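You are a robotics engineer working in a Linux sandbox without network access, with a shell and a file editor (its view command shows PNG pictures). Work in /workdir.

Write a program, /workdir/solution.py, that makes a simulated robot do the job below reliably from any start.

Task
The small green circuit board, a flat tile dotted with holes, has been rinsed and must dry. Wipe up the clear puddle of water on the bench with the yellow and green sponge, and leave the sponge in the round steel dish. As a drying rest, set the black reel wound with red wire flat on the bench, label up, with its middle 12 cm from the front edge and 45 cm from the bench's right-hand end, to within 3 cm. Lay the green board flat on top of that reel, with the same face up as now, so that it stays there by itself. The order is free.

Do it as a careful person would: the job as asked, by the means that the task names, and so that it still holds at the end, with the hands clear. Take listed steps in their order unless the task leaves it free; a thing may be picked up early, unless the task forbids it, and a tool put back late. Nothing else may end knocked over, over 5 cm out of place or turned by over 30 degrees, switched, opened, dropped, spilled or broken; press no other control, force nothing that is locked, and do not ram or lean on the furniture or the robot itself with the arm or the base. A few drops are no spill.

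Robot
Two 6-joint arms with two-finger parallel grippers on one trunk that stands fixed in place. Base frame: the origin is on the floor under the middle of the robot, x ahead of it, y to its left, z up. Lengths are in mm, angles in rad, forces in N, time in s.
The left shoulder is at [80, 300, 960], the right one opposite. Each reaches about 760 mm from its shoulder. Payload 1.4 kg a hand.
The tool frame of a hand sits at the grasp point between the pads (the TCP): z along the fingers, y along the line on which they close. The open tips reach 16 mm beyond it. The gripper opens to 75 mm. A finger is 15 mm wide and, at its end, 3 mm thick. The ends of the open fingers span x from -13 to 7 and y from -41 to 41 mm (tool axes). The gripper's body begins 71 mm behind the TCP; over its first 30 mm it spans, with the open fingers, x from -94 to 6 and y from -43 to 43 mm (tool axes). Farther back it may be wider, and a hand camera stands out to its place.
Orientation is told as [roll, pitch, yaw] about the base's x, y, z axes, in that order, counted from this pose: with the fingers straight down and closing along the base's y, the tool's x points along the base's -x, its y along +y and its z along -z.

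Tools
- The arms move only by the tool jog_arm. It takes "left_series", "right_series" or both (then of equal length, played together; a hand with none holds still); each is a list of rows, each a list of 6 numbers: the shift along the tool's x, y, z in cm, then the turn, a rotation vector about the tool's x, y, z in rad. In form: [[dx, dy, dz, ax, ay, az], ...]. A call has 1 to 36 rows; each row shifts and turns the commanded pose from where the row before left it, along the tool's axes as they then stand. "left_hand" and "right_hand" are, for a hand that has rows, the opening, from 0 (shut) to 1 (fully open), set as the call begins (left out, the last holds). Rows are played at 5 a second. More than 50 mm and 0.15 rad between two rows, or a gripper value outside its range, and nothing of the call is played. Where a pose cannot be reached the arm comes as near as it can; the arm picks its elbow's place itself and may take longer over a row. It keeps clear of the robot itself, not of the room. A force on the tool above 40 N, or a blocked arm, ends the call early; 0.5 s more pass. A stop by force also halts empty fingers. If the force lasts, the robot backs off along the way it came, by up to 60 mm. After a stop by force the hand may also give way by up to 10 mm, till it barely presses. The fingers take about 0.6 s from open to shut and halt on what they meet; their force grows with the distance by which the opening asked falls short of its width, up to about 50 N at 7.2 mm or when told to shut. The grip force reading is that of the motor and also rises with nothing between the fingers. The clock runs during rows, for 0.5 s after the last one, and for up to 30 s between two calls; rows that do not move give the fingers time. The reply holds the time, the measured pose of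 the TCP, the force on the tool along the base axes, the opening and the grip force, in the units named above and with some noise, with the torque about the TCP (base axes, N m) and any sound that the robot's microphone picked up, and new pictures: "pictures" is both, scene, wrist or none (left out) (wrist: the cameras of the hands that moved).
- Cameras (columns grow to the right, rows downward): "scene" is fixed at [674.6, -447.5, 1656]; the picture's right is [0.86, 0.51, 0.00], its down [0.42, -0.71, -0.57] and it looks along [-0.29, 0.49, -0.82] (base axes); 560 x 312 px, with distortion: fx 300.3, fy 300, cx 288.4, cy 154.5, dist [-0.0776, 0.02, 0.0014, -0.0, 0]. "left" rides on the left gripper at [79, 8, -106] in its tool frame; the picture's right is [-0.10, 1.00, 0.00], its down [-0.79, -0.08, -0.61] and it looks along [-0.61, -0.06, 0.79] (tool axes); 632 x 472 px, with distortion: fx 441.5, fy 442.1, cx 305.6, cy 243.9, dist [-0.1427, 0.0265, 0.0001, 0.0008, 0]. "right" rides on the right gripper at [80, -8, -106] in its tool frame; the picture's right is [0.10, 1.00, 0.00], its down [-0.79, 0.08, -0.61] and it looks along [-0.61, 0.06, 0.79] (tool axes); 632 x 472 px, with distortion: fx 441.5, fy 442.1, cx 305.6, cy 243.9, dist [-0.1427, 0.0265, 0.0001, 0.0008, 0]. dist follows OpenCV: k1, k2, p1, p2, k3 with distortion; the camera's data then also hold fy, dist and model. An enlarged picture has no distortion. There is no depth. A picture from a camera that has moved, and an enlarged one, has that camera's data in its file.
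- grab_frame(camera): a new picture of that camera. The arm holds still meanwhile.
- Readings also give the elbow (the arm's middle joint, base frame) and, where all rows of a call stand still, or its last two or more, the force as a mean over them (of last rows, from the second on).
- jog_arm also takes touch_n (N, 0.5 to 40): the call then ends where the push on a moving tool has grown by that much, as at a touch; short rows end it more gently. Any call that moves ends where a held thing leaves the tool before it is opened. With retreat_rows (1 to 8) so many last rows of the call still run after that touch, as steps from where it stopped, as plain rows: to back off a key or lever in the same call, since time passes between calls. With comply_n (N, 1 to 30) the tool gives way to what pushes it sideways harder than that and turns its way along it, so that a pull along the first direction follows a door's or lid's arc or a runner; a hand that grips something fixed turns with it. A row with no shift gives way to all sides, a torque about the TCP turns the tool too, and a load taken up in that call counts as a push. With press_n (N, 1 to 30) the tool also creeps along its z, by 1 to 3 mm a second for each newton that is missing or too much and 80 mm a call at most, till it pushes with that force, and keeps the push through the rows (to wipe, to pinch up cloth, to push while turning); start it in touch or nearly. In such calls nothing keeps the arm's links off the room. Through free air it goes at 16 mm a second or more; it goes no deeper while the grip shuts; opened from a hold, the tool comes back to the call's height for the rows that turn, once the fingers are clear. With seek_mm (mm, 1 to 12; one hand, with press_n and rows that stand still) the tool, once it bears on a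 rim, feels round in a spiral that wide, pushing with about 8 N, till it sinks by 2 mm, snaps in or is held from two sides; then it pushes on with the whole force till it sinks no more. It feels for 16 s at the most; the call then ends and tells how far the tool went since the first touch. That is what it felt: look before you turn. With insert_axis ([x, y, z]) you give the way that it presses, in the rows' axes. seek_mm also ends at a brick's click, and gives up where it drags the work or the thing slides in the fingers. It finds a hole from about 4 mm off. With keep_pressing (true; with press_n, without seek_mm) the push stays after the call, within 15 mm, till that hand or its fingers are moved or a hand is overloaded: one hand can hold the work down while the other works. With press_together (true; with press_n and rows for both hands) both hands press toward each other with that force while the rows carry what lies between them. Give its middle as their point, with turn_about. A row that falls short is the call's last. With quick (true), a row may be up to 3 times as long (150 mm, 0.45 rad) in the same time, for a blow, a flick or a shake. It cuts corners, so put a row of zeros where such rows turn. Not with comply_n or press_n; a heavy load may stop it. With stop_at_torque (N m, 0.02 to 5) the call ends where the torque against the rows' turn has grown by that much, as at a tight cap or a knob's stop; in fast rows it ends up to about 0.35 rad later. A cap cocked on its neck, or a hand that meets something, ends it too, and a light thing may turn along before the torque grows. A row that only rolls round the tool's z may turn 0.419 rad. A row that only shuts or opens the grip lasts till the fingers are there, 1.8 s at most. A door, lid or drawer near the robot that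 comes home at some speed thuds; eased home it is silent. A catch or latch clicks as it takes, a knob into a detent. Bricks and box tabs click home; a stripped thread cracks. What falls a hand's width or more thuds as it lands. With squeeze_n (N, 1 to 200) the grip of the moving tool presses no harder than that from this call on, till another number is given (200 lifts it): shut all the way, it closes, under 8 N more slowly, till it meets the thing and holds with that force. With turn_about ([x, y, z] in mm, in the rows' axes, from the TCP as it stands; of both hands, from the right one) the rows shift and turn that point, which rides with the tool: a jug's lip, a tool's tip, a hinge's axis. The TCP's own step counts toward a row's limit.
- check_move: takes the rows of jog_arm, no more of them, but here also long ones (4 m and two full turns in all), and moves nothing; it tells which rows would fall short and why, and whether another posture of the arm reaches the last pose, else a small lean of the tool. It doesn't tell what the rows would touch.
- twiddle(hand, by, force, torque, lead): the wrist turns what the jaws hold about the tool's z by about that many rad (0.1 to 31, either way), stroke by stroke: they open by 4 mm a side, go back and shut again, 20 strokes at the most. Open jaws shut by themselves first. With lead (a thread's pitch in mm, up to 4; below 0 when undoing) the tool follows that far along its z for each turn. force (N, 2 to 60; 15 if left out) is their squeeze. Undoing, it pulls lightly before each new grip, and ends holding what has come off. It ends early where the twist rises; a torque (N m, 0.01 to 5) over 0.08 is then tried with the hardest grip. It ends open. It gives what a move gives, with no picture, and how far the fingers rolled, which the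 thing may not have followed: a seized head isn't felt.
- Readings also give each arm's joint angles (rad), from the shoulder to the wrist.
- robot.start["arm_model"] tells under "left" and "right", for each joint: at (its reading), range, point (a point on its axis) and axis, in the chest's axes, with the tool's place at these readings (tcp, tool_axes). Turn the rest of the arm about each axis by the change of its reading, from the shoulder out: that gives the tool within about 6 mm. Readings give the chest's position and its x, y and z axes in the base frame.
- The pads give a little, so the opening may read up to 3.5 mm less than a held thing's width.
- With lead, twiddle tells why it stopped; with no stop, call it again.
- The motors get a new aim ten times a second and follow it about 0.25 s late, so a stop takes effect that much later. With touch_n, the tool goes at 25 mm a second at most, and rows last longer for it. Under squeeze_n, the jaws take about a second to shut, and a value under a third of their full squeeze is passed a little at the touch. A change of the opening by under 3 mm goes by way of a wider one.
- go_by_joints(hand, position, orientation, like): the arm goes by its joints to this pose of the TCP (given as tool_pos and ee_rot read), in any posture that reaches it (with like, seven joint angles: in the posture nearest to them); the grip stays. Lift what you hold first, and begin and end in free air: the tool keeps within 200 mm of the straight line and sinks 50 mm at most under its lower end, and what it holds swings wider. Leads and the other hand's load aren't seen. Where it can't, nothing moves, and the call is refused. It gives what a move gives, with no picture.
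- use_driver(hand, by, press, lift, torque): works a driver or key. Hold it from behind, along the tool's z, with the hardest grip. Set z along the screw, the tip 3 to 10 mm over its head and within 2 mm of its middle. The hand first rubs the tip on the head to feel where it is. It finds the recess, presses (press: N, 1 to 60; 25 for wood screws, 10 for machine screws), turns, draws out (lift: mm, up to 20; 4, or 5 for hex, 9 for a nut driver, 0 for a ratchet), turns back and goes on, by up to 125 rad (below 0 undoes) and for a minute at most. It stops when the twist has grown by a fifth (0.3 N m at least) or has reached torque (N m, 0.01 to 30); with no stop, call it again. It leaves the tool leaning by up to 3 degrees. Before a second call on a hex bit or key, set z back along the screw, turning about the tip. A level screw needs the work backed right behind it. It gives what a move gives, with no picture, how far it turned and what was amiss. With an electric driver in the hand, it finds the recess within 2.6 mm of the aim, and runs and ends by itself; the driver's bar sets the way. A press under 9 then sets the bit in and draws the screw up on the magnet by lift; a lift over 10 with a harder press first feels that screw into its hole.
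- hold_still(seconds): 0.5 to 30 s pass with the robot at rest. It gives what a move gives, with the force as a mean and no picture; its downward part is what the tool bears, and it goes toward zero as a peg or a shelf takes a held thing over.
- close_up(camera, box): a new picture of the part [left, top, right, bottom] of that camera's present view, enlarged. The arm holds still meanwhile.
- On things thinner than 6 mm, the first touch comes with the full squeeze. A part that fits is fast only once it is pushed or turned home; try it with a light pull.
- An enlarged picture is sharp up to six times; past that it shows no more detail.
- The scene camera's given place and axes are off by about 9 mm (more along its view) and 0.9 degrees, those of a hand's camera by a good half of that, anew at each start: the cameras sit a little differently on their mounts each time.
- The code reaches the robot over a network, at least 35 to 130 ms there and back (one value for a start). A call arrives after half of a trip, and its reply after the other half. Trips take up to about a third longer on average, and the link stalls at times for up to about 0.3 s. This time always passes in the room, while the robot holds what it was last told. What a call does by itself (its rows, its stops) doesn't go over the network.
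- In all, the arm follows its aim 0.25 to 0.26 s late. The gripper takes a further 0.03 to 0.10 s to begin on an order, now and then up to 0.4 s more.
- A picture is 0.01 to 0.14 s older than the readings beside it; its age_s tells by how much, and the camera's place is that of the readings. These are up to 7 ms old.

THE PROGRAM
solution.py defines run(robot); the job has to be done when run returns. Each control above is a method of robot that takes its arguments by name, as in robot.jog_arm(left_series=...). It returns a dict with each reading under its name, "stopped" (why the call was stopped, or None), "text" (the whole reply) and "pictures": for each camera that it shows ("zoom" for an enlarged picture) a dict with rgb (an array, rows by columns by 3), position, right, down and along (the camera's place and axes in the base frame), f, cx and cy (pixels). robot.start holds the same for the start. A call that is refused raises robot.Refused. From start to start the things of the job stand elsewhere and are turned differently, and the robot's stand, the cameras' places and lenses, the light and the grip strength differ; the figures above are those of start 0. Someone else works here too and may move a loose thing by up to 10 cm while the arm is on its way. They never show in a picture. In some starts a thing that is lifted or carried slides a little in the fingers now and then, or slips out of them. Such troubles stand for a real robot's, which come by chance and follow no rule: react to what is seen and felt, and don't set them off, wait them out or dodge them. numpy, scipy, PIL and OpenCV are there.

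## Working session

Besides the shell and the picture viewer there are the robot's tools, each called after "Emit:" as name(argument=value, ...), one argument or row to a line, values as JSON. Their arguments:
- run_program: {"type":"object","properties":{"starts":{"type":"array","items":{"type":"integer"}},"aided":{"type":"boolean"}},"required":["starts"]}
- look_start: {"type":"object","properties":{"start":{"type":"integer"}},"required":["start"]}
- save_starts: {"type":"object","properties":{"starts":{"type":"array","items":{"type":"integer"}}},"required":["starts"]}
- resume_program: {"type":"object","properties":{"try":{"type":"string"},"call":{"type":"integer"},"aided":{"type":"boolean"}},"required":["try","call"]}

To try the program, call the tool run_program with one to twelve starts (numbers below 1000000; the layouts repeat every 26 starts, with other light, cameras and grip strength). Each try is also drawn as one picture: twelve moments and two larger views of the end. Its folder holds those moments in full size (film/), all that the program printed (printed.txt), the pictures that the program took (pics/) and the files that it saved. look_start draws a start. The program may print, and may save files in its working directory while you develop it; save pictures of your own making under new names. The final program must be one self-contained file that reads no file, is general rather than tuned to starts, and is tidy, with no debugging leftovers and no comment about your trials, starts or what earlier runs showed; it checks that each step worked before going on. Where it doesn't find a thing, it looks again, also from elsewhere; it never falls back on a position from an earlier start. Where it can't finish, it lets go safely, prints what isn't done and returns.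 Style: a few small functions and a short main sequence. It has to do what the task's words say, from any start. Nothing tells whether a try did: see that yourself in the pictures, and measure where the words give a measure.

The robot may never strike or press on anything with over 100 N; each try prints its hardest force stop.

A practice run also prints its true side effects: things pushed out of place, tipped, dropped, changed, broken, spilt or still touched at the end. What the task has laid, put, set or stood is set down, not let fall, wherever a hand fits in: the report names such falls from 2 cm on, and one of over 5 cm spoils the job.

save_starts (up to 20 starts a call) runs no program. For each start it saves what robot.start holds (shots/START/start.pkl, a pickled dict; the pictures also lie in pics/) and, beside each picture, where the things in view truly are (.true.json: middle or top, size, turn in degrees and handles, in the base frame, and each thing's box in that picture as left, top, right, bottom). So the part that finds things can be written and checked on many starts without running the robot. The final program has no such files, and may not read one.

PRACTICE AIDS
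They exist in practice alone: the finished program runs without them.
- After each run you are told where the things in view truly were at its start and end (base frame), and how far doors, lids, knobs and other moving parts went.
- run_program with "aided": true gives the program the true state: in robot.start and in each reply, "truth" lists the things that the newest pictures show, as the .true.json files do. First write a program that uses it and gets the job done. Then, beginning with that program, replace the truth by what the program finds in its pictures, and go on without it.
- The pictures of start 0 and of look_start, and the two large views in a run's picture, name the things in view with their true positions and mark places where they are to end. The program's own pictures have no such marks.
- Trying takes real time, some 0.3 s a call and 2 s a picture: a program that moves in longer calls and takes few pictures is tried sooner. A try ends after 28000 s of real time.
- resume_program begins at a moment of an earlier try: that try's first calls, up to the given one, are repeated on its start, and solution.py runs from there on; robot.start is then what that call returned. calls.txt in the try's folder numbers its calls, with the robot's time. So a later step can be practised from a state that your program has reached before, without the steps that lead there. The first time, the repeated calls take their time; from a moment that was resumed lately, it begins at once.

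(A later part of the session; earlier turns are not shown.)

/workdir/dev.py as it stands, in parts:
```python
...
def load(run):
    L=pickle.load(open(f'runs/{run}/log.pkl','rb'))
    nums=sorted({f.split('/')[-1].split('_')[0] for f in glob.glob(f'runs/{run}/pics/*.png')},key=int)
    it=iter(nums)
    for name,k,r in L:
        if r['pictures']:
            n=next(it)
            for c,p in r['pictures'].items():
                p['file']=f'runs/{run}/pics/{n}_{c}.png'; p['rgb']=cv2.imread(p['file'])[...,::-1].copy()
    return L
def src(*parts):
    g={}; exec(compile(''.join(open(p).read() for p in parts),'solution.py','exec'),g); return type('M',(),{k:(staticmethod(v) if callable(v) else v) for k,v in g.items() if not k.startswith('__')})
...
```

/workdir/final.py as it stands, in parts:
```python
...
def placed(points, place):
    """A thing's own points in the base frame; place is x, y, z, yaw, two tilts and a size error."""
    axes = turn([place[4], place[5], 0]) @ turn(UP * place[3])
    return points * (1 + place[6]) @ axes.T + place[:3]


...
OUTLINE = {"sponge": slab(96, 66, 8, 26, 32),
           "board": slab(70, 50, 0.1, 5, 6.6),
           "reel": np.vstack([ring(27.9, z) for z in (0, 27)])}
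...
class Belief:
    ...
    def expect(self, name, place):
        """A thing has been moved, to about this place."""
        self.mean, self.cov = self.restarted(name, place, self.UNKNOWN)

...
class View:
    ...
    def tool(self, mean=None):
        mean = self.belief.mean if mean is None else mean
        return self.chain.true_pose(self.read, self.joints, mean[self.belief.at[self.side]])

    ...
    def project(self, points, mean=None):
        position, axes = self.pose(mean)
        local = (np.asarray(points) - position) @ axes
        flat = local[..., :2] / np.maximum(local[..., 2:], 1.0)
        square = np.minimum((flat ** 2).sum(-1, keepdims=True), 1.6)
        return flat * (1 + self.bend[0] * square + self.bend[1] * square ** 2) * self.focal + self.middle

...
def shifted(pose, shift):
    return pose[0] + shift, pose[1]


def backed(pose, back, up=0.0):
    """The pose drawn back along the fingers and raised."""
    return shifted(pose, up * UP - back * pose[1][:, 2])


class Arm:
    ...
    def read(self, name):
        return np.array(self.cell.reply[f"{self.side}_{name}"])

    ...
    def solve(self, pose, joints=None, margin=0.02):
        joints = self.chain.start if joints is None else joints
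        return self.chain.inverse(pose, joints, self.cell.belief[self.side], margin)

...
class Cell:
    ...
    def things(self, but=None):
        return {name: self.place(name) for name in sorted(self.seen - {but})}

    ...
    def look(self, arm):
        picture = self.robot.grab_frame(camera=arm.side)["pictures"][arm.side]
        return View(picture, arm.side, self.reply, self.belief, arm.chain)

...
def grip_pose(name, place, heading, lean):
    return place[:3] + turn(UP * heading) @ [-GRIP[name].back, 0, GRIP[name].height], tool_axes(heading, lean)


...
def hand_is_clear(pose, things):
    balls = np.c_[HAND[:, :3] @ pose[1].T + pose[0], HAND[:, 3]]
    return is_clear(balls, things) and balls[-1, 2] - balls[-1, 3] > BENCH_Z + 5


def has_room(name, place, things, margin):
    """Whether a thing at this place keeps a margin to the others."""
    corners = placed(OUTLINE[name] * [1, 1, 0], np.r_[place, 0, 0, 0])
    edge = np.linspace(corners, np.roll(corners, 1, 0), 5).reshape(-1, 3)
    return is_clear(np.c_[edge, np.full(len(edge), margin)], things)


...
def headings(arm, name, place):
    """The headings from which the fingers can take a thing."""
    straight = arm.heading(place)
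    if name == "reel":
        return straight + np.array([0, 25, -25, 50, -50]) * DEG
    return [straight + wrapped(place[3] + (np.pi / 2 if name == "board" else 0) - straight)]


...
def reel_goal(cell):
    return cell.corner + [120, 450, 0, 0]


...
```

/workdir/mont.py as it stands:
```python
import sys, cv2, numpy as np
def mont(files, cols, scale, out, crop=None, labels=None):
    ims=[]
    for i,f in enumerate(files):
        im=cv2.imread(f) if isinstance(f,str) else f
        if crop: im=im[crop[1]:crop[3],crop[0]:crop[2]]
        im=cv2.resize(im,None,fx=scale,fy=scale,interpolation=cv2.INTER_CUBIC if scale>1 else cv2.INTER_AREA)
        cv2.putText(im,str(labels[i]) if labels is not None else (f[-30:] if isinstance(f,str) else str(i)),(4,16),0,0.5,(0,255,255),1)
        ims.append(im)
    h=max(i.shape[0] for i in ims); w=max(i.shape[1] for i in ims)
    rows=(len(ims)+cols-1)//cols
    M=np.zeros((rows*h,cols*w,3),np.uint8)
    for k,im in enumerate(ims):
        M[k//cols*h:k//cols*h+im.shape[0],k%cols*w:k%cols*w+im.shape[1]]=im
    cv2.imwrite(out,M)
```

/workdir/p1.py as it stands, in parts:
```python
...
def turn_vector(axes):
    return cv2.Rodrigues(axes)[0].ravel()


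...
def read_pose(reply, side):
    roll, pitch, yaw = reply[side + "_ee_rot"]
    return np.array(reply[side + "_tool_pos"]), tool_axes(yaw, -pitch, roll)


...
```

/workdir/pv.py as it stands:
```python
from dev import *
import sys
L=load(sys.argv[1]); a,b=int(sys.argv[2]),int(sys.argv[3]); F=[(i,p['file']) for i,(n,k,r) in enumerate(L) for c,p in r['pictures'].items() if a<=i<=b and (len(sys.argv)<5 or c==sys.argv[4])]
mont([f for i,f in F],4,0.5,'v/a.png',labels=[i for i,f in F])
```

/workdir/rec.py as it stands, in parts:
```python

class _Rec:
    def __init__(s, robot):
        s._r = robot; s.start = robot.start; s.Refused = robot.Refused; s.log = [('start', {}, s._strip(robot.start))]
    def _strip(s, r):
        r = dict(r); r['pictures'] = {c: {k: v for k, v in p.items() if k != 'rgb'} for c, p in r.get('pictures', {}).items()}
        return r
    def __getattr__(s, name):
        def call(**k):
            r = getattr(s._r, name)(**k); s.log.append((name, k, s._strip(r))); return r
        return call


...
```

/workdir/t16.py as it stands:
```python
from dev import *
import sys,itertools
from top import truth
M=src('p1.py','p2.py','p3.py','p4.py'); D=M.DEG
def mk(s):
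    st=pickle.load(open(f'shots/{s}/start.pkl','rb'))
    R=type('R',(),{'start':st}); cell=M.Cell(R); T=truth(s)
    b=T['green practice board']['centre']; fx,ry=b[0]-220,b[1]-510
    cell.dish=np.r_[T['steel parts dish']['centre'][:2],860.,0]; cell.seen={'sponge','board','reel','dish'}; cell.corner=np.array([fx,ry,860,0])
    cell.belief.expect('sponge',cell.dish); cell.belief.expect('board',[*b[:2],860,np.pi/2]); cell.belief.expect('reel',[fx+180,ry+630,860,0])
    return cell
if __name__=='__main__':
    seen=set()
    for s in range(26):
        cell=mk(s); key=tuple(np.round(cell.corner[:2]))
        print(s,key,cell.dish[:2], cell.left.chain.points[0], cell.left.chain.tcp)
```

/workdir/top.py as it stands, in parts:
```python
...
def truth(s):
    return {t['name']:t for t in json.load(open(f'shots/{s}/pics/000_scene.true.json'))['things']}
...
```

```bash
cd /workdir && python - <<'EOF'
import pickle,numpy as np
np.set_printoptions(linewidth=220,suppress=True)
L=pickle.load(open('runs/017_start159/log.pkl','rb'))
for i,(n,k,r) in enumerate(L):
    if 92<=i<=125 and n!='grab_frame':
        side='left' if 'left_series' in k else 'right'
        rows=np.array(k[side+'_series'])
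        print(i,side,len(rows),rows.sum(0).round(2),r[side+'_tool_pos'],np.round(r[side+'_ee_rot'],2),'F',r[side+'_force'],'e',r[side+'_joint angles'][3],(r['stopped'] or '')[:50])
print(L[102][2]['text'])
EOF
sed -n 95,108p runs/017_start159/calls.txt | cut -c1-200; cat t15.py
```

```text
92 left 4 [-1.33  0.19  6.86 -0.   -0.15 -0.  ] [515.9, 253.9, 944.1] [-0.02 -0.39 -0.05] F [6.1, -0.1, 1.3] e 1.285 
94 left 4 [-4.7   5.18  0.91 -0.04 -0.02 -0.1 ] [563.0, 302.6, 960.4] [-0.02 -0.43  0.05] F [-10.3, -0.4, -2.9] e 0.941 
96 left 3 [-1.72  2.55  1.51 -0.02  0.03 -0.05] [583.8, 329.9, 956.5] [-0.02 -0.41  0.1 ] F [-9.7, 0.4, -3.7] e 0.618 
98 left 4 [ 3.69 -0.01 -6.18  0.01  0.01  0.  ] [527.6, 327.3, 994.8] [-0.03 -0.37  0.1 ] F [8.2, 0.4, 3.5] e 0.916 
100 left 5 [ 3.57 -0.19 -9.8   0.   -0.03  0.  ] [458.5, 321.3, 1068.4] [-0.03 -0.4   0.1 ] F [3.4, -0.1, 2.2] e 1.035 
102 left 7 [-7.2  -0.01 15.53  0.01 -0.    0.01] [579.9, 329.4, 953.5] [-0.03 -0.4   0.1 ] F [-10.6, -1.5, -4.0] e 0.691 
104 left 6 [-1.21  0.06  3.84  0.    0.    0.01] [608.1, 330.6, 925.9] [-0.04 -0.41  0.09] F [-24.0, -1.8, -6.4] e 0.41 
105 left 2 [ 0.3   0.08  0.18 -0.    0.01  0.01] [599.9, 329.6, 910.8] [-0.03 -0.37  0.09] F [-16.6, -0.9, -6.7] e 0.482 stopped in row 1 (left hand): the force on the too
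106 left 6 [-1.09 -0.14 -4.78  0.   -0.04  0.  ] [586.0, 328.7, 887.7] [-0.03 -0.28  0.09] F [8.6, 0.8, 1.5] e 0.52 stopped in row 2 (left hand): the force on the too
107 left 7 [-1.43 -0.2  -6.95  0.   -0.07  0.  ] [591.0, 328.6, 891.7] [-0.03 -0.3   0.08] F [9.4, -0.6, -0.2] e 0.487 stopped in row 4 (left hand): the force on the too
108 left 7 [-1.42 -0.18 -6.57  0.   -0.07  0.  ] [587.4, 330.2, 887.2] [-0.03 -0.28  0.09] F [-12.7, -2.1, -4.7] e 0.497 stopped in row 3 (left hand): the force on the too
109 left 7 [-1.45 -0.2  -7.    0.   -0.08  0.  ] [595.8, 329.8, 898.6] [-0.03 -0.33  0.09] F [11.6, 0.5, 2.5] e 0.494 stopped in row 4 (left hand): the force on the too
110 left 7 [-1.36 -0.17 -5.92  0.   -0.06  0.  ] [584.1, 327.6, 886.4] [-0.03 -0.28  0.08] F [5.4, 0.4, -0.4] e 0.536 stopped in row 2 (left hand): the force on the too
111 left 8 [-1.44 -0.19 -7.07  0.   -0.07  0.  ] [591.2, 329.3, 892.1] [-0.03 -0.3   0.09] F [4.9, 0.2, -0.3] e 0.478 stopped in row 4 (left hand): the force on the too
112 left 7 [-1.42 -0.19 -6.53  0.   -0.07  0.  ] [595.5, 329.3, 903.7] [-0.03 -0.34  0.09] F [-6.2, -1.3, -0.7] e 0.518 stopped in row 3 (left hand): the force on the too
113 left 6 [-1.24 -0.16 -5.44  0.   -0.05  0.  ] [590.4, 329.3, 891.6] [-0.03 -0.3   0.09] F [-0.6, 0.3, 0.7] e 0.485 stopped in row 3 (left hand): the force on the too
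114 left 7 [-1.41 -0.19 -6.58  0.   -0.07  0.  ] [591.1, 329.8, 893.6] [-0.03 -0.31  0.09] F [6.4, 0.0, 1.0] e 0.496 stopped in row 3 (left hand): the force on the too
115 left 7 [-1.4  -0.18 -6.39  0.   -0.07  0.  ] [592.9, 329.8, 895.0] [-0.03 -0.32  0.09] F [-6.4, -0.3, -4.9] e 0.497 stopped in row 4 (left hand): the force on the too
116 left 7 [-1.4  -0.18 -6.26  0.   -0.06  0.  ] [590.4, 329.7, 893.7] [-0.03 -0.31  0.09] F [-1.0, -0.5, -1.7] e 0.494 stopped in row 3 (left hand): the force on the too
117 left 7 [-1.38 -0.18 -6.38  0.   -0.07  0.  ] [591.6, 329.1, 894.4] [-0.03 -0.31  0.09] F [2.8, 0.0, 1.1] e 0.487 stopped in row 3 (left hand): the force on the too
118 left 7 [-1.38 -0.18 -6.32  0.   -0.07  0.  ] [591.2, 329.8, 895.9] [-0.03 -0.31  0.09] F [-10.5, -1.0, -1.8] e 0.503 stopped in row 3 (left hand): the force on the too
119 left 7 [-1.35 -0.18 -6.18  0.   -0.06  0.  ] [588.4, 328.5, 888.2] [-0.03 -0.29  0.09] F [-5.4, -1.0, -2.4] e 0.482 stopped in row 3 (left hand): the force on the too
120 left 7 [-1.44 -0.2  -6.9   0.   -0.08  0.  ] [592.9, 329.3, 897.6] [-0.03 -0.32  0.09] F [9.3, 1.0, 0.2] e 0.489 stopped in row 3 (left hand): the force on the too
121 left 7 [-1.33 -0.17 -6.01  0.   -0.06  0.  ] [593.1, 329.9, 896.1] [-0.03 -0.32  0.09] F [8.6, 0.0, 0.2] e 0.482 stopped in row 3 (left hand): the force on the too
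122 left 7 [-1.36 -0.18 -6.15  0.   -0.06  0.  ] [587.5, 328.4, 888.5] [-0.03 -0.29  0.09] F [-10.8, -1.6, -7.6] e 0.504 stopped in row 3 (left hand): the force on the too
123 left 7 [-1.43 -0.19 -6.88  0.   -0.07  0.  ] [596.7, 330.3, 910.5] [-0.03 -0.35  0.09] F [9.8, 0.3, 1.1] e 0.475 stopped in row 4 (left hand): the force on the too
124 left 6 [-1.05 -0.14 -4.8   0.   -0.04  0.  ] [592.9, 330.3, 908.8] [-0.03 -0.34  0.09] F [-9.6, -1.2, -5.4] e 0.487 stopped in row 4 (left hand): the force on the too
125 left 6 [-1.04 -0.14 -4.96  0.   -0.05  0.  ] [593.4, 329.5, 904.4] [-0.03 -0.33  0.09] F [3.8, 0.0, -0.5] e 0.497 stopped in row 2 (left hand): the force on the too
clock: 168.7
left_tool_pos: [579.9, 329.4, 953.5]
left_ee_rot: [-0.033, -0.404, 0.096]
left_force: [-10.6, -1.5, -4.0]
left_torque: [0.06, -0.04, 0.03]
left_gripper_width: 74.9
left_grip_force: 0.1
left_joint angles: [-0.066, 0.873, 0.0, 0.691, 1.175, 1.55, 0.028]
left_elbow: [281.8, 315.3, 1129.9]
right_tool_pos: [292.5, -294.0, 1008.1]
right_ee_rot: [-0.009, -0.066, 0.003]
right_force: [2.3, 1.0, 1.3]
right_torque: [-0.03, 0.04, -0.04]
right_gripper_width: 74.9
right_grip_force: 0.1
right_joint angles: [0.028, -0.038, 0.0, 1.742, 1.372, 1.581, 0.026]
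right_elbow: [70.0, -300.0, 1224.0]
left joints allow a turn about the tool's z of: [2.094, -2.094]
chest position: [-0.0, 0.1, 960.0]
chest axes: [[1.0, 0.0, 0.0], [0.0, 1.0, 0.0], [0.0, 0.0, 1.0]]
95 160.7 s grab_frame
96 162.2 s jog_arm
97 162.3 s grab_frame
98 164.2 s jog_arm
99 164.3 s grab_frame
100 166.4 s jog_arm
101 166.5 s grab_frame
102 168.7 s jog_arm
103 168.8 s grab_frame
104 170.8 s jog_arm
105 171.5 s jog_arm
106 172.4 s jog_arm
107 173.8 s jog_arm
108 175.6 s jog_arm
from dev import *
R=[]
for run in sorted(glob.glob('runs/01*')):
    L=pickle.load(open(run+'/log.pkl','rb'))
    prev=None
    for i,(n,k,r) in enumerate(L):
        if n=='jog_arm':
            side='left' if 'left_series' in k else 'right'
            if 'press_n' not in k and prev is not None:
                e=r[side+'_joint angles'][3]; e0=prev[side+'_joint angles'][3]
                R.append((min(e,e0),e,np.linalg.norm(r[side+'_force'][:2]),bool(r['stopped'] and 'force' in r['stopped']),int(run.split('start')[1])))
        if 'left_tool_pos' in r: prev=r
R=np.array(R,float)
for a in np.arange(0.25,1.3,0.07):
    m=(R[:,0]>=a)&(R[:,0]<a+0.07); m2=(R[:,1]>=a)&(R[:,1]<a+0.07)
    if m.any(): print('%.2f'%a,m.sum(),'starts',len(set(R[m,4])),'stops',int(R[m,3].sum()),sorted(set(R[m&(R[:,3]>0),4].astype(int).tolist())),'F',np.percentile(R[m2,2],[50,90,100]).round() if m2.any() else '')
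```

```bash
cd /workdir && cat > solution.py <<'EOF'
import numpy as np
def run(robot):
    r=robot.start
    p=np.array(r['left_tool_pos']); print(p,r['left_joint angles'])
    try:
        r=robot.go_by_joints(hand='left',position=(p+[-50,0,60]).tolist(),orientation=r['left_ee_rot'],like=r['left_joint angles'])
        print(r['text'])
    except robot.Refused as e: print('refused',e)
EOF
```

```text
(no output)
```

Emit:
resume_program(
  try="017_start159",
  call=106,
)

```text
start 159: the program ran to its end; ended at 174 s after 1 calls; force stops 2, the hardest at 40 N; side effects: none; picture: runs/018_start159/film.png
truly, at the start (base frame, mm): sponge middle [476.0, 1.0, 876.0]; steel parts dish middle [480.0, -194.0, 881.0], turned -140.0 degrees; red wire reel middle [530.0, 260.0, 875.0], turned -90.0 degrees; lab bench top top [500.0, 400.0, 860.0], turned -90.0 degrees; green practice board middle [570.0, 140.0, 864.0], turned -90.0 degrees; rechargeable aa cell middle [650.0, 250.0, 867.0], turned 8.0 degrees; rechargeable aa cell middle [665.0, 285.0, 867.0], turned -18.0 degrees; rechargeable aa cell middle [645.0, 195.0, 867.0], turned 40.0 degrees; rechargeable aa cell middle [700.0, 210.0, 867.0], turned -65.0 degrees; cross screwdriver middle [650.0, 50.0, 875.0], turned -85.0 degrees; marker pen middle [715.0, 50.0, 869.0], turned -76.0 degrees
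truly, at the end (base frame, mm): sponge middle [482.0, -193.0, 890.0]; steel parts dish middle [480.0, -194.0, 881.0], turned -140.0 degrees; red wire reel middle [593.0, 328.0, 875.0], turned -90.0 degrees; lab bench top top [500.0, 400.0, 860.0], turned -90.0 degrees; green practice board middle [570.0, 140.0, 864.0], turned -90.0 degrees; rechargeable aa cell middle [665.0, 285.0, 867.0], turned -18.0 degrees; rechargeable aa cell middle [650.0, 250.0, 867.0], turned 8.0 degrees; rechargeable aa cell middle [645.0, 195.0, 867.0], turned 40.0 degrees; rechargeable aa cell middle [700.0, 210.0, 867.0], turned -65.0 degrees; cross screwdriver middle [650.0, 50.0, 875.0], turned -85.0 degrees; bench scale middle [840.0, 190.0, 874.0], turned -90.0 degrees; marker pen middle [715.0, 50.0, 869.0], turned -76.0 degrees
truly, parts that move: top pedestal drawer slides from 0 (shut) to 455 (open) mm: 0 at the start, 0 to 0 on the way, 0 at the end
[586.1 328.7 887.6] [-0.065, 1.094, 0.0, 0.52, 1.244, 1.546, 0.023]
clock: 173.5
left_tool_pos: [533.8, 327.1, 941.2]
left_ee_rot: [-0.03, -0.26, 0.087]
left_force: [11.1, -0.4, 1.7]
left_torque: [0.0, 0.08, 0.03]
left_gripper_width: 74.9
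left_grip_force: 0.1
left_joint angles: [-0.068, 0.78, 0.0, 0.883, 1.218, 1.546, 0.019]
left_elbow: [265.0, 314.0, 1148.0]
right_tool_pos: [292.5, -294.0, 1008.1]
right_ee_rot: [-0.008, -0.065, 0.004]
right_force: [-0.3, 0.2, 0.3]
right_torque: [-0.01, 0.04, 0.03]
right_gripper_width: 74.9
right_grip_force: 0.1
right_joint angles: [0.03, -0.038, 0.0, 1.742, 1.372, 1.581, 0.026]
right_elbow: [70.0, -300.0, 1224.1]
chest position: [-0.0, 0.1, 960.0]
chest axes: [[1.0, 0.0, 0.0], [0.0, 1.0, 0.0], [0.0, 0.0, 1.0]]
stops so far: 2, the hardest at 40 N
```

```bash
cd /workdir && cp final.py solution.py && python - <<'EOF'
from top import truth
import numpy as np
for s in (0,2,3,11):
    T=truth(s); b=T['green practice board']['centre']; fx,ry=b[0]-220,b[1]-510
    import json
    for t in json.load(open(f'shots/{s}/pics/000_scene.true.json'))['things']:
        c=np.array(t['centre'])
        if c[0]-fx<420 and abs(c[1]-ry-500)<450: print(s,t['name'],c-[fx,ry,860],t.get('size'),t.get('turn', t.get('turn_deg')))
    print()
EOF
cat > t17.py <<'EOF'
from t16 import *
from multiprocessing import Pool
def best(cell,name,p,things,back):
    o=(0,0,'')
    for arm in cell.arms:
      for lean in np.arange(10,46,5)*D:
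        for h in M.headings(arm,name,p):
            pose=M.grip_pose(name,p,h,lean); pose=M.shifted(pose,-back*np.array([np.cos(h),np.sin(h),0]))
            if M.hand_is_clear(pose,things):
                j,short=arm.solve(M.backed(pose,0,17),margin=0.06)
                if short<1 and j[2]>o[0]: o=(j[2],lean,arm.side[0])
    return o
def row(a):
    s,dx,reel,back=a; name='board'
    cell=mk(s); g=M.reel_goal(cell); out=''
    cell.belief.expect('reel',g)
    p0=cell.belief[name].copy()
    for dy in range(100,-101,-20):
        if np.hypot(dx,dy)>101: out+='    '; continue
        p=p0+[dx,dy,0,0]; cell.belief.expect(name,p); T=cell.things(name)
        if not M.has_room(name,p,T,2): out+='  # '; continue
        if not reel: T.pop('reel')
        e,l,a=best(cell,name,p,T,back)
        out+=' %s%02d'%(a,round(e*10)) if e else ' ---'
    return out
if __name__=='__main__':
  with Pool(os.cpu_count()) as P:
    for s in (1,3,11,2):
        print('corner',mk(s).corner[:2],'best elbow x10: with reel | with reel, back 18 | no reel | no reel, back 18')
        dxs=range(80,-21,-20)
        A=[P.map(row,[(s,dx,reel,back) for dx in dxs]) for reel,back in((1,0),(1,18),(0,0),(0,18))]
        for dx,*a in zip(dxs,*A): print('%4d'%dx,'|'.join(a))
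EOF
time python t17.py
```

```text
0 sponge [182. 382.  16.] None None
0 steel parts dish [146. 181.  21.] [150.0, 146.0, 42.0] None
0 red wire reel [180. 630.  15.] [56.0, 56.0, 29.0] None
0 green practice board [220. 510.   4.] [70.0, 50.0, 9.0] None
0 rechargeable aa cell [300. 620.   7.] [50.0, 14.0, 14.0] None
0 rechargeable aa cell [315. 655.   7.] [50.0, 14.0, 14.0] None
0 cell tester [330. 750.  20.] [80.0, 80.0, 40.0] None
0 680 ohm resistor strip [300. 850.   1.] [64.0, 52.0, 3.0] None
0 rechargeable aa cell [295. 565.   7.] [50.0, 14.0, 14.0] None
0 rechargeable aa cell [350. 580.   7.] [50.0, 14.0, 14.0] None
0 insulating tape [380. 860.   9.] [62.0, 62.0, 19.0] None
0 cross screwdriver [300. 420.  15.] [204.0, 34.0, 31.0] None

2 sponge [209. 323.  16.] None None
2 steel parts dish [ 60. 258.  21.] [150.0, 146.0, 42.0] None
2 red wire reel [180. 630.  15.] [56.0, 56.0, 29.0] None
2 green practice board [220. 510.   4.] [70.0, 50.0, 9.0] None
2 rechargeable aa cell [300. 620.   7.] [50.0, 14.0, 14.0] None
2 rechargeable aa cell [295. 565.   7.] [50.0, 14.0, 14.0] None
2 rechargeable aa cell [315. 655.   7.] [50.0, 14.0, 14.0] None
2 rechargeable aa cell [350. 580.   7.] [50.0, 14.0, 14.0] None
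2 cross screwdriver [300. 420.  15.] [204.0, 34.0, 31.0] None
2 marker pen [365. 420.   9.] [135.0, 20.0, 18.0] None

3 sponge [126. 371.  16.] None None
3 steel parts dish [130. 176.  21.] [150.0, 146.0, 42.0] None
3 red wire reel [180. 630.  15.] [56.0, 56.0, 29.0] None
corner [ 350. -420.] best elbow x10: with reel | with reel, back 18 | no reel | no reel, back 18
  80          l11 l10 l09 l08 l07 --- ---        |         l12 l12 l11 l10 --- --- ---        |         l11 l10 l09 l08 l07 l05 ---        |         l12 l12 l11 l10 l09 l08 l07        
  60      l13 l12 l12 l11 l10 --- --- --- ---    |     l14 l14 l13 l12 l12 l06 l03 --- ---    |     l13 l12 l12 l11 l10 l09 l08 l07 l05    |     l14 l14 l13 l12 l12 l11 l10 l09 l08    
  40      l14 l14 l13 l13 l12 l06 l04 --- ---    |     l15 l15 l14 l14 l13 l09 l07 l06 ---    |     l14 l14 l13 l13 l12 l11 l10 l09 l08    |     l15 l15 l14 l14 l13 l12 l12 l11 l10    
  20      l15 l15 l14 l14 l13 l09 l08 l06 l03    |     l16 l16 l15 l15 l14 l14 l10 l08 l07    |     l15 l15 l14 l14 l13 l13 l12 l11 l10    |     l16 l16 l15 l15 l14 l14 l13 l12 l11    
   0  l17 l16 l16 l16 l15 l14 l14 l10 l09 l07 r11| l18 l17 l17 l17 l16 l15 l15 l14 l13 l12 r12| l17 l16 l16 l16 l15 l14 l14 l13 l12 l11 r11| l18 l17 l17 l17 l16 l15 l15 l14 l13 l12 r12
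 -20      l17 l17 l17 l16 l16 l15 l14 l13 l13    |     l18 l18 l18 l17 l16 l16 l15 l14 l14    |     l17 l17 l17 l16 l16 l15 l14 l13 l13    |     l18 l18 l18 l17 l16 l16 l15 l14 l14    
corner [ 350. -370.] best elbow x10: with reel | with reel, back 18 | no reel | no reel, back 18
  80          l12 l11 l11 l10 l10 --- ---        |         l13 l13 l12 l12 l06 l05 ---        |         l12 l11 l11 l10 l10 l09 l08        |         l13 l13 l12 l12 l11 l11 l10        
  60      l14 l13 l13 l13 l12 l07 l05 --- ---    |     l15 l14 l14 l14 l13 l09 l08 l07 l05    |     l14 l13 l13 l13 l12 l11 l11 l10 l09    |     l15 l14 l14 l14 l13 l13 l12 l11 l11    
  40      l15 l15 l14 l14 l13 l09 l08 l07 l05    |     l16 l16 l15 l15 l15 l11 l10 l09 l08    |     l15 l15 l14 l14 l13 l13 l12 l12 l11    |     l16 l16 l15 l15 l15 l14 l14 l13 l12    
  20      l16 l16 l16 l15 l15 l11 l10 l09 l08    |     l17 l17 l17 l16 l16 l15 l12 l11 l10    |     l16 l16 l16 l15 l15 l14 l14 l13 l12    |     l17 l17 l17 l16 l16 l15 l15 l14 l13    
   0  l17 l17 l17 l17 l16 l16 l15 l12 l11 l10 l13| l18 l18 l18 l18 l17 l17 l16 l16 l15 l15 l14| l17 l17 l17 l17 l16 l16 l15 l15 l14 l13 l13| l18 l18 l18 l18 l17 l17 l16 l16 l15 l15 l14
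 -20      l18 l18 l18 l17 l17 l16 l16 l15 l15    |     l19 l19 l19 l18 l18 l17 l17 l16 l16    |     l18 l18 l18 l17 l17 l16 l16 l15 l15    |     l19 l19 l19 l18 l18 l17 l17 l16 l16    
corner [ 350. -470.] best elbow x10: with reel | with reel, back 18 | no reel | no reel, back 18
  80          l09 l08 l06 l04 --- --- ---        |         l11 l10 l09 l07 --- --- ---        |         l09 l08 l06 l04 --- --- ---        |         l11 l10 l09 l07 l06 --- r06        
  60      l11 l11 l10 l09 l08 --- --- --- ---    |     l13 l12 l11 l11 l10 --- --- --- ---    |     l11 l11 l10 l09 l08 l06 r03 r06 r08    |     l13 l12 l11 l11 l10 l08 r07 r08 r10    
  40      l13 l12 l12 l11 l10 --- --- --- ---    |     l14 l13 l13 l12 l11 l04 --- r04 r07    |     l13 l12 l12 l11 l10 l09 r07 r09 r10    |     l14 l13 l13 l12 l11 l10 r09 r10 r11    
  20      l14 l14 l13 l12 l11 l05 --- r05 r07    |     l15 l15 l14 l13 l13 l12 r06 r08 r09    |     l14 l14 l13 l12 l11 l10 r09 r10 r11    |     l15 l15 l14 l13 l13 l12 r11 r12 r13    
   0  l16 l15 l15 l14 l13 l13 l12 r06 r08 r09 r13| l17 l16 l16 l15 l14 l14 l13 r12 r13 r14 r15| l16 l15 l15 l14 l13 l13 l12 r11 r12 r13 r13| l17 l16 l16 l15 l14 l14 l13 r12 r13 r14 r15
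 -20      l16 l16 l15 l15 l14 l13 r12 r13 r14    |     l17 l17 l16 l16 l15 l14 r13 r14 r15    |     l16 l16 l15 l15 l14 l13 r12 r13 r14    |     l17 l17 l16 l16 l15 l14 r13 r14 r15    
corner [ 400. -370.] best elbow x10: with reel | with reel, back 18 | no reel | no reel, back 18
  80          l06 l05 l03 --- --- --- ---        |         l09 l08 l08 l07 --- --- ---        |         l06 l05 l03 --- --- --- ---        |         l09 l08 l08 l07 l05 l03 ---        
  60      l09 l09 l08 l08 l07 --- --- --- ---    |     l11 l11 l10 l10 l09 --- --- --- ---    |     l09 l09 l08 l08 l07 l06 l03 --- ---    |     l11 l11 l10 l10 l09 l08 l07 l06 l03    
  40      l11 l11 l11 l10 l09 --- --- --- ---    |     l13 l12 l12 l12 l11 l04 --- --- ---    |     l11 l11 l11 l10 l09 l09 l08 l06 l04    |     l13 l12 l12 l12 l11 l10 l10 l09 l08    
  20      l13 l13 l12 l12 l11 l05 --- --- ---    |     l14 l14 l14 l13 l13 l12 l07 l05 ---    |     l13 l13 l12 l12 l11 l11 l10 l09 l08    |     l14 l14 l14 l13 l13 l12 l11 l11 l10    
   0  l14 l14 l14 l14 l13 l13 l12 l07 l05 --- l09| l16 l15 l15 l15 l14 l14 l13 l13 l12 l11 l10| l14 l14 l14 l14 l13 l13 l12 l12 l11 l10 l09| l16 l15 l15 l15 l14 l14 l13 l13 l12 l11 l10
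 -20      l15 l15 l15 l15 l14 l14 l13 l12 l12    |     l16 l16 l16 l16 l15 l15 l14 l13 l13    |     l15 l15 l15 l15 l14 l14 l13 l12 l12    |     l16 l16 l16 l16 l15 l15 l14 l13 l13    Traceback (most recent call last):
  File "<stdin>", line 7, in <module>
KeyError: 'centre'

real	1m5.886s
user	2m6.688s
sys	0m0.460s
```

```bash
cd /workdir && awk '$1>=84 && $1<=105' runs/017_start159/dbg.txt | cut -c1-170; python t15.py; python pv.py 017_start159 89 103
```

```text
84 grip 75.0 74.9 0.1
88 sponge right share 1.00 strain 0.0 vis 90 rms 0.09 [ 487.895 -195.905  869.115    0.239    0.005   -0.004    0.   ]
88 spot sponge [ 487.89 -195.91  869.12    0.24    0.01   -0.      0.  ]
88 dish right [ 483.75 -195.    902.  ] 0.84
88 IN DISH [ 4.14471729 -0.9054214   9.11521815]
91 reel left share 1.00 strain 1.4 vis 90 rms 0.10 [537.86  262.997 859.978  -0.      0.      0.001  -0.002]
91 spot reel [536.05 261.82 859.99  -0.    -0.     0.    -0.  ]
91 REEL OFF [ 63.65563535 188.26298781  -0.00686708  -0.00000178]
91 PLAN reel left -5 20
93 reel left share 0.99 strain 2.8 vis 69 rms 0.14 [583.345 310.499 860.126  -0.     -0.001   0.002   0.007]
93 spot reel [583.35 310.5  860.13  -0.    -0.     0.     0.01]
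93 PLAN reel left 1 20
95 reel left share 0.93 strain 1.1 vis 90 rms 0.08 [602.242 335.481 860.055   0.     -0.001   0.001   0.003]
95 spot reel [602.24 335.48 860.05   0.    -0.     0.     0.  ]
95 PLAN reel left 4 20
97 reel left share 0.18 strain 0.1 vis 90 rms 0.61 [597.667 336.327 860.032   0.     -0.      0.      0.002]
97 reel left share 0.93 strain 100.2 vis 90 rms 0.09 [623.561 335.934 861.214  -0.      0.     -0.003   0.067]
97 reel left share 0.38 strain 2.7 vis 90 rms 0.33 [647.868 332.583 859.895  -0.      0.002   0.     -0.007]
97 spot reel None
99 reel left share 0.32 strain 4.8 vis 90 rms 0.25 [592.444 333.737 860.225   0.      0.      0.      0.017]
99 reel left share 0.99 strain 44.7 vis 90 rms 0.16 [583.877 334.611 859.418   0.     -0.      0.003  -0.049]
99 reel left share 0.20 strain 1.2 vis 90 rms 0.60 [715.216 377.656 859.915  -0.     -0.      0.     -0.007]
99 spot reel None
101 reel left share 1.00 strain 0.4 vis 90 rms 0.12 [608.511 331.711 860.043   0.      0.      0.001   0.005]
101 spot reel [603.22 334.25 860.12   0.     0.     0.    -0.  ]
101 PLAN reel left 4 20
103 reel left share 0.96 strain 1.3 vis 90 rms 0.08 [603.29  335.723 860.107   0.      0.      0.001   0.006]
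103 spot reel [603.27 335.43 860.11   0.     0.     0.     0.01]
104    settle [ 2.1 -0.5  2.7] [-0.1 -0.8  0.3] [-24.   -1.8  -6.4]
105 TROUBLE stopped in row 1 (left hand): the force on the tool passed its limit at 40 N (the readings are from after the stop); the commanded pose is now the measured onTraceback (most recent call last):
  File "/workdir/t15.py", line 4, in <module>
    L=pickle.load(open(run+'/log.pkl','rb'))
                  ~~~~^^^^^^^^^^^^^^^^^^^^^
FileNotFoundError: [Errno 2] No such file or directory: 'runs/018_start159/log.pkl'
```

View /workdir/v/a.png

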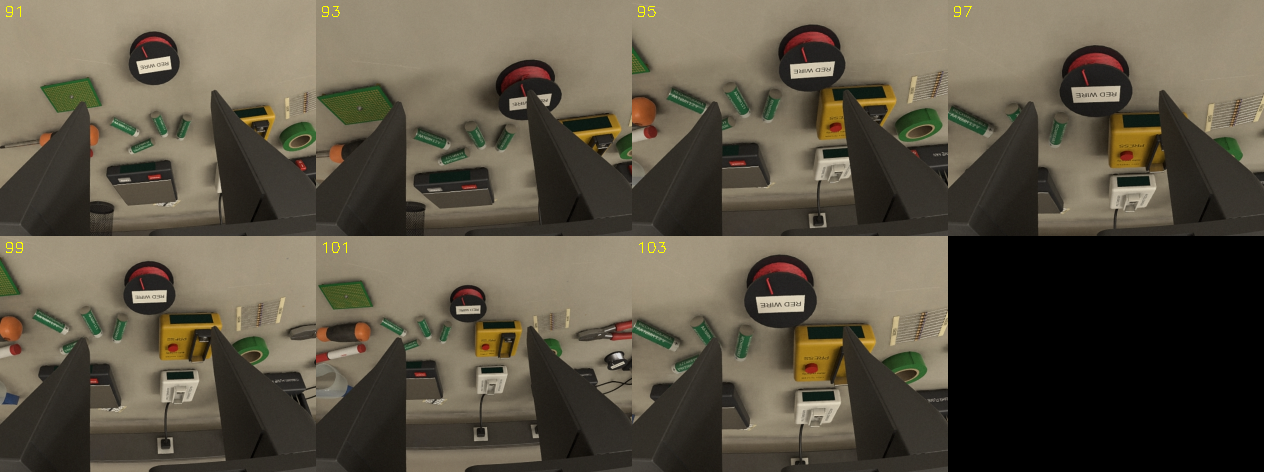

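```bash
cd /workdir && rm -rf runs/018_start159/dbg.txt; cat > replay.py <<'EOF'
from dev import *
class Done(BaseException): pass
def replay(run,upto,source=None):
    """Runs the try's own program on the logged replies up to a call; returns module, cell, log"""
    L=load(run); text=source or open(f'runs/{run}/solution.py').read(); text=text.split('\nclass _Rec')[0]
    g={}; exec(compile(text,'solution.py','exec'),g)
    class R:
        class Refused(Exception): pass
        start=L[0][2]; i=0
        def __getattr__(s,name):
            def call(**k):
                if s.i>=upto: raise Done
                s.i+=1; assert L[s.i][0]==name,(s.i,name); return L[s.i][2]
            return call
    cells=[]; C=g['Cell']; init=C.__init__
    def hook(self,robot): init(self,robot); cells.append(self)
    C.__init__=hook
    views=[]; look=C.look
    def lk(self,arm):
        v=look(self,arm); views.append(v)
        if self.robot.i>=upto: raise Done
        return v
    C.look=lk
    try: g['run'](R())
    except Done: pass
    return type('M',(),{k:(staticmethod(v) if callable(v) else v) for k,v in g.items() if not k.startswith('__')}),cells[0],views,L
EOF
cat > t19.py <<'EOF'
from replay import *
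ims=[]
for n in (97,99):
    M,cell,V,L=replay('017_start159',n); v=V[-1]; im=v.rgb[...,::-1].astype(np.uint8).copy()
    for p in v.project(M.placed(M.OUTLINE['reel'],np.r_[cell.belief['reel'],0,0,0])): cv2.circle(im,tuple(p.round().astype(int)),1,(0,255,0),-1)
    tcp,ax=v.tool()
    for p in v.project(M.TIP*[[1,-1,1],[1,1,1]]@ax.T+tcp): cv2.circle(im,tuple(p.round().astype(int)),3,(0,255,255),-1)
    ims.append(im); pic=L[n][2]['pictures']['left']; print({k:x for k,x in pic.items() if k!='rgb'}); print(L[n][2]['text']); print(L[n-1][2]['text'][:400])
    print('rel',v.read[1].T@(v.given[0]-v.read[0]), (v.read[1].T@v.given[1]).round(3).tolist())
cv2.imwrite('v/a.png',np.hstack(ims))
EOF
python t19.py
```

```text
{'position': array([ 467.3,  328.9, 1022.3]), 'right': array([-0.0037,  0.9999,  0.0153]), 'down': array([ 0.4955, -0.0114,  0.8686]), 'along': array([ 0.8686,  0.0108, -0.4953]), 'f': 441.5, 'cx': 305.6, 'cy': 243.9, 'fy': 442.1, 'dist': array([-0.1427,  0.0265,  0.0001,  0.0008,  0.    ]), 'model': 'radial', 'age_s': 0.029, 'file': 'runs/017_start159/pics/118_left.png'}
taken
clock: 162.2
left_tool_pos: [583.8, 329.9, 956.5]
left_ee_rot: [-0.024, -0.407, 0.105]
left_force: [-9.7, 0.4, -3.7]
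left_torque: [-0.05, -0.11, -0.03]
left_gripper_width: 74.9
left_grip_force: 0.0
left_joint angles: [-0.063, 0.906, 0.0, 0.618, 1.211, 1.562, 0.038]
left_elbow: [287.1, 314.0, 1123.2]
right_tool_pos: [292.7, -293.9, 1008.1]
right_ee_rot: [-0.009, -0.066, 0.003]
right_force: [3.0, 0.
rel [  80.44311376    8.66064464 -106.56823487] [[-0.099, -0.795, -0.598], [0.995, -0.078, -0.061], [0.002, -0.601, 0.799]]
{'position': array([ 415.1,  327. , 1064.5]), 'right': array([0.0025, 0.9999, 0.011 ]), 'down': array([ 0.5182, -0.0106,  0.8552]), 'along': array([ 0.8553,  0.0036, -0.5182]), 'f': 441.5, 'cx': 305.6, 'cy': 243.9, 'fy': 442.1, 'dist': array([-0.1427,  0.0265,  0.0001,  0.0008,  0.    ]), 'model': 'radial', 'age_s': 0.044, 'file': 'runs/017_start159/pics/121_left.png'}
taken
clock: 164.2
left_tool_pos: [527.6, 327.3, 994.8]
left_ee_rot: [-0.026, -0.368, 0.101]
left_force: [8.2, 0.4, 3.5]
left_torque: [-0.01, 0.07, 0.05]
left_gripper_width: 74.9
left_grip_force: 0.0
left_joint angles: [-0.066, 0.642, 0.0, 0.916, 1.213, 1.557, 0.031]
left_elbow: [238.0, 312.1, 1171.0]
right_tool_pos: [292.6, -293.9, 1008.1]
right_ee_rot: [-0.009, -0.066, 0.003]
right_force: [2.5, 1.4, 1
rel [  79.38669029    8.30323595 -105.5615445 ] [[-0.1, -0.788, -0.608], [0.995, -0.079, -0.062], [0.001, -0.611, 0.792]]
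```

View /workdir/v/a.png

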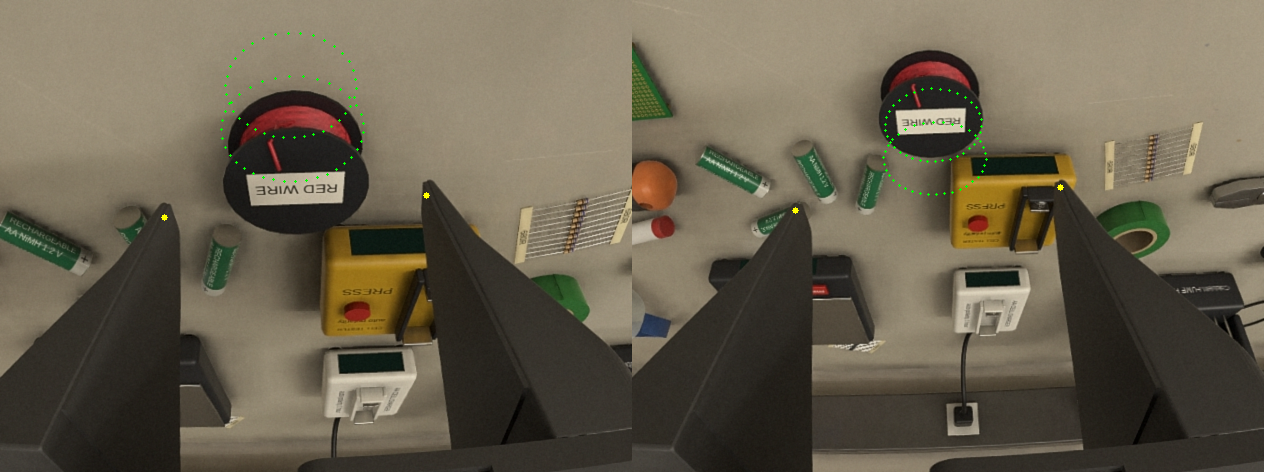

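```bash
cd /workdir && cat > t20.py <<'EOF'
from dev import *
M=src('p1.py','p2.py','p3.py','p4.py'); R=[]
for run in sorted(glob.glob('runs/01[1-7]*')):
    L=pickle.load(open(run+'/log.pkl','rb')); ref={}
    for side in('left','right'):
        p=L[0][2]['pictures'][side]; t,a=M.read_pose(L[0][2],side); ref[side]=(a.T@(p['position']-t),a.T@np.c_[p['right'],p['down'],p['along']])
    last=L[0][2]
    for i,(n,k,r) in enumerate(L):
        if n=='grab_frame':
            side=k['camera']; p=r['pictures'][side]; t,a=M.read_pose(last,side)
            d=np.linalg.norm(t+a@ref[side][0]-p['position']); e=np.linalg.norm(M.turn_vector(np.c_[p['right'],p['down'],p['along']].T@a@ref[side][1]))/M.DEG
            R.append((d,e,last[side+'_joint angles'][3],p['age_s'],int(run[5:8]),int(run.split('start')[1]),i))
        else: last=r
R=np.array(R); print(len(R)); print(np.percentile(R[:,0],[50,75,90,95,99,100]).round(2),np.percentile(R[:,1],[50,75,90,95,99,100]).round(2))
print(R[np.argsort(-R[:,1])[:25]].round(2))
for a in np.arange(0.3,2.2,0.15):
    m=(R[:,2]>=a)&(R[:,2]<a+0.15)
    if m.any(): print('%.2f'%a,m.sum(),np.percentile(R[m,1],[50,90,100]).round(2),np.percentile(R[m,0],[50,90,100]).round(2))
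print([k for k in L[4][2].keys()], L[4][0])
EOF
python t20.py; rm -rf runs/018_start159; python t15.py
```

```text
2551
[0.55 0.73 0.93 1.04 1.38 3.4 ] [0.08 0.11 0.14 0.15 0.21 1.05]
[[  3.4    1.05   0.71   0.03  12.    60.    42.  ]
 [  2.79   0.89   0.92   0.03  15.   118.   148.  ]
 [  1.91   0.76   0.62   0.03  17.   159.    97.  ]
 [  2.17   0.74   0.69   0.02  11.    60.   213.  ]
 [  2.09   0.67   0.67   0.04  11.    60.    28.  ]
 [  1.43   0.63   0.38   0.04  11.    65.   109.  ]
 [  2.37   0.56   0.56   0.11  11.    64.   117.  ]
 [  1.54   0.43   0.68   0.02  11.    60.   177.  ]
 [  1.42   0.31   0.56   0.12  12.    64.   125.  ]
 [  1.4    0.26   0.79   0.04  13.    80.   147.  ]
 [  0.78   0.25   0.68   0.04  15.   116.    11.  ]
 [  1.     0.24   0.44   0.03  11.    55.   113.  ]
 [  0.92   0.23   0.98   0.02  15.   118.   153.  ]
 [  1.28   0.22   1.26   0.03  16.   135.    89.  ]
 [  1.25   0.22   1.09   0.03  16.   141.   595.  ]
 [  0.45   0.22   0.57   0.03  15.   116.   123.  ]
 [  0.98   0.22   0.64   0.02  11.    60.   167.  ]
 [  0.56   0.22   0.91   0.08  16.   131.   490.  ]
 [  1.34   0.22   0.74   0.09  16.   131.   486.  ]
 [  0.37   0.22   0.65   0.04  15.   121.    11.  ]
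 [  0.69   0.22   1.55   0.14  13.    72.    16.  ]
 [  0.63   0.22   0.91   0.08  16.   131.   491.  ]
 [  0.33   0.21   0.87   0.02  11.    55.   117.  ]
 [  1.97   0.21   0.78   0.02  14.   113.    30.  ]
 [  0.4    0.21   1.     0.1   17.   131.   186.  ]]
0.30 3 [0.24 0.56 0.63] [1.03 1.35 1.43]
0.45 42 [0.08 0.19 0.56] [0.55 1.31 2.37]
0.60 255 [0.09 0.15 1.05] [0.63 1.02 3.4 ]
0.75 454 [0.08 0.13 0.26] [0.62 1.01 1.97]
0.90 539 [0.09 0.14 0.89] [0.56 0.95 2.79]
1.05 421 [0.08 0.13 0.22] [0.53 0.85 1.64]
1.20 307 [0.08 0.13 0.22] [0.52 0.87 1.5 ]
1.35 163 [0.08 0.14 0.19] [0.5  0.8  1.14]
1.50 201 [0.09 0.14 0.22] [0.48 0.74 1.05]
1.65 146 [0.08 0.12 0.2 ] [0.39 0.7  1.03]
1.80 14 [0.09 0.12 0.13] [0.51 0.84 0.91]
1.95 5 [0.07 0.14 0.17] [0.56 0.97 1.03]
2.10 1 [0.05 0.05 0.05] [0.74 0.74 0.74]
['stopped', 'text', 'clock', 'left_tool_pos', 'left_ee_rot', 'left_force', 'left_torque', 'left_gripper_width', 'left_grip_force', 'left_joint angles', 'left_elbow', 'right_tool_pos', 'right_ee_rot', 'right_force', 'right_torque', 'right_gripper_width', 'right_grip_force', 'right_joint angles', 'right_elbow', "right joints allow a turn about the tool's z of", 'chest position', 'chest axes', 'pictures'] jog_arm
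0.25 13 starts 4 stops 0 [] F [1. 2. 3.]
0.32 26 starts 7 stops 0 [] F [5. 7. 8.]
0.39 47 starts 11 stops 2 [60, 159] F [ 6. 11. 24.]
0.46 113 starts 19 stops 54 [60, 159] F [ 6. 11. 17.]
0.53 195 starts 28 stops 0 [] F [ 7. 11. 15.]
0.60 312 starts 43 stops 0 [] F [ 6. 10. 16.]
0.67 584 starts 56 stops 0 [] F [ 6. 11. 15.]
0.74 894 starts 54 stops 0 [] F [ 5.  9. 15.]
0.81 1078 starts 56 stops 0 [] F [ 5.  9. 15.]
0.88 959 starts 56 stops 0 [] F [ 5.  9. 16.]
0.95 907 starts 55 stops 0 [] F [ 5.  8. 14.]
1.02 681 starts 54 stops 0 [] F [ 5.  7. 14.]
1.09 754 starts 56 stops 0 [] F [ 4.  7. 14.]
1.16 607 starts 53 stops 0 [] F [ 4.  6. 11.]
1.23 714 starts 55 stops 0 [] F [ 4.  6. 11.]
```

```bash
cd /workdir && cat > solution.py <<'EOF'
import numpy as np, cv2
def run(robot):
    r=robot.start; np.set_printoptions(linewidth=200,suppress=True)
    print(r['clock'],r['left_tool_pos'],r['left_ee_rot'],r['left_joint angles'])
    def shot():
        p=robot.grab_frame(camera='left')['pictures']['left']; rgb=p['rgb'].astype(float)
        red=(rgb[...,0]>1.7*rgb[...,1]+8)&(rgb[...,2]>0.65*rgb[...,1]); red[230:]=0; red[:,:150]=0
        print('pic',p['position'],p['along'],p['age_s'],np.argwhere(red).mean(0).round(1))
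    for k in range(6): shot()
    for k in range(5):
        r=robot.hold_still(seconds=0.5); print(r['clock'],r['left_tool_pos'],r['left_ee_rot'],r['left_joint angles'],r['left_force']); shot(); shot()
EOF
```

```text
(no output)
```

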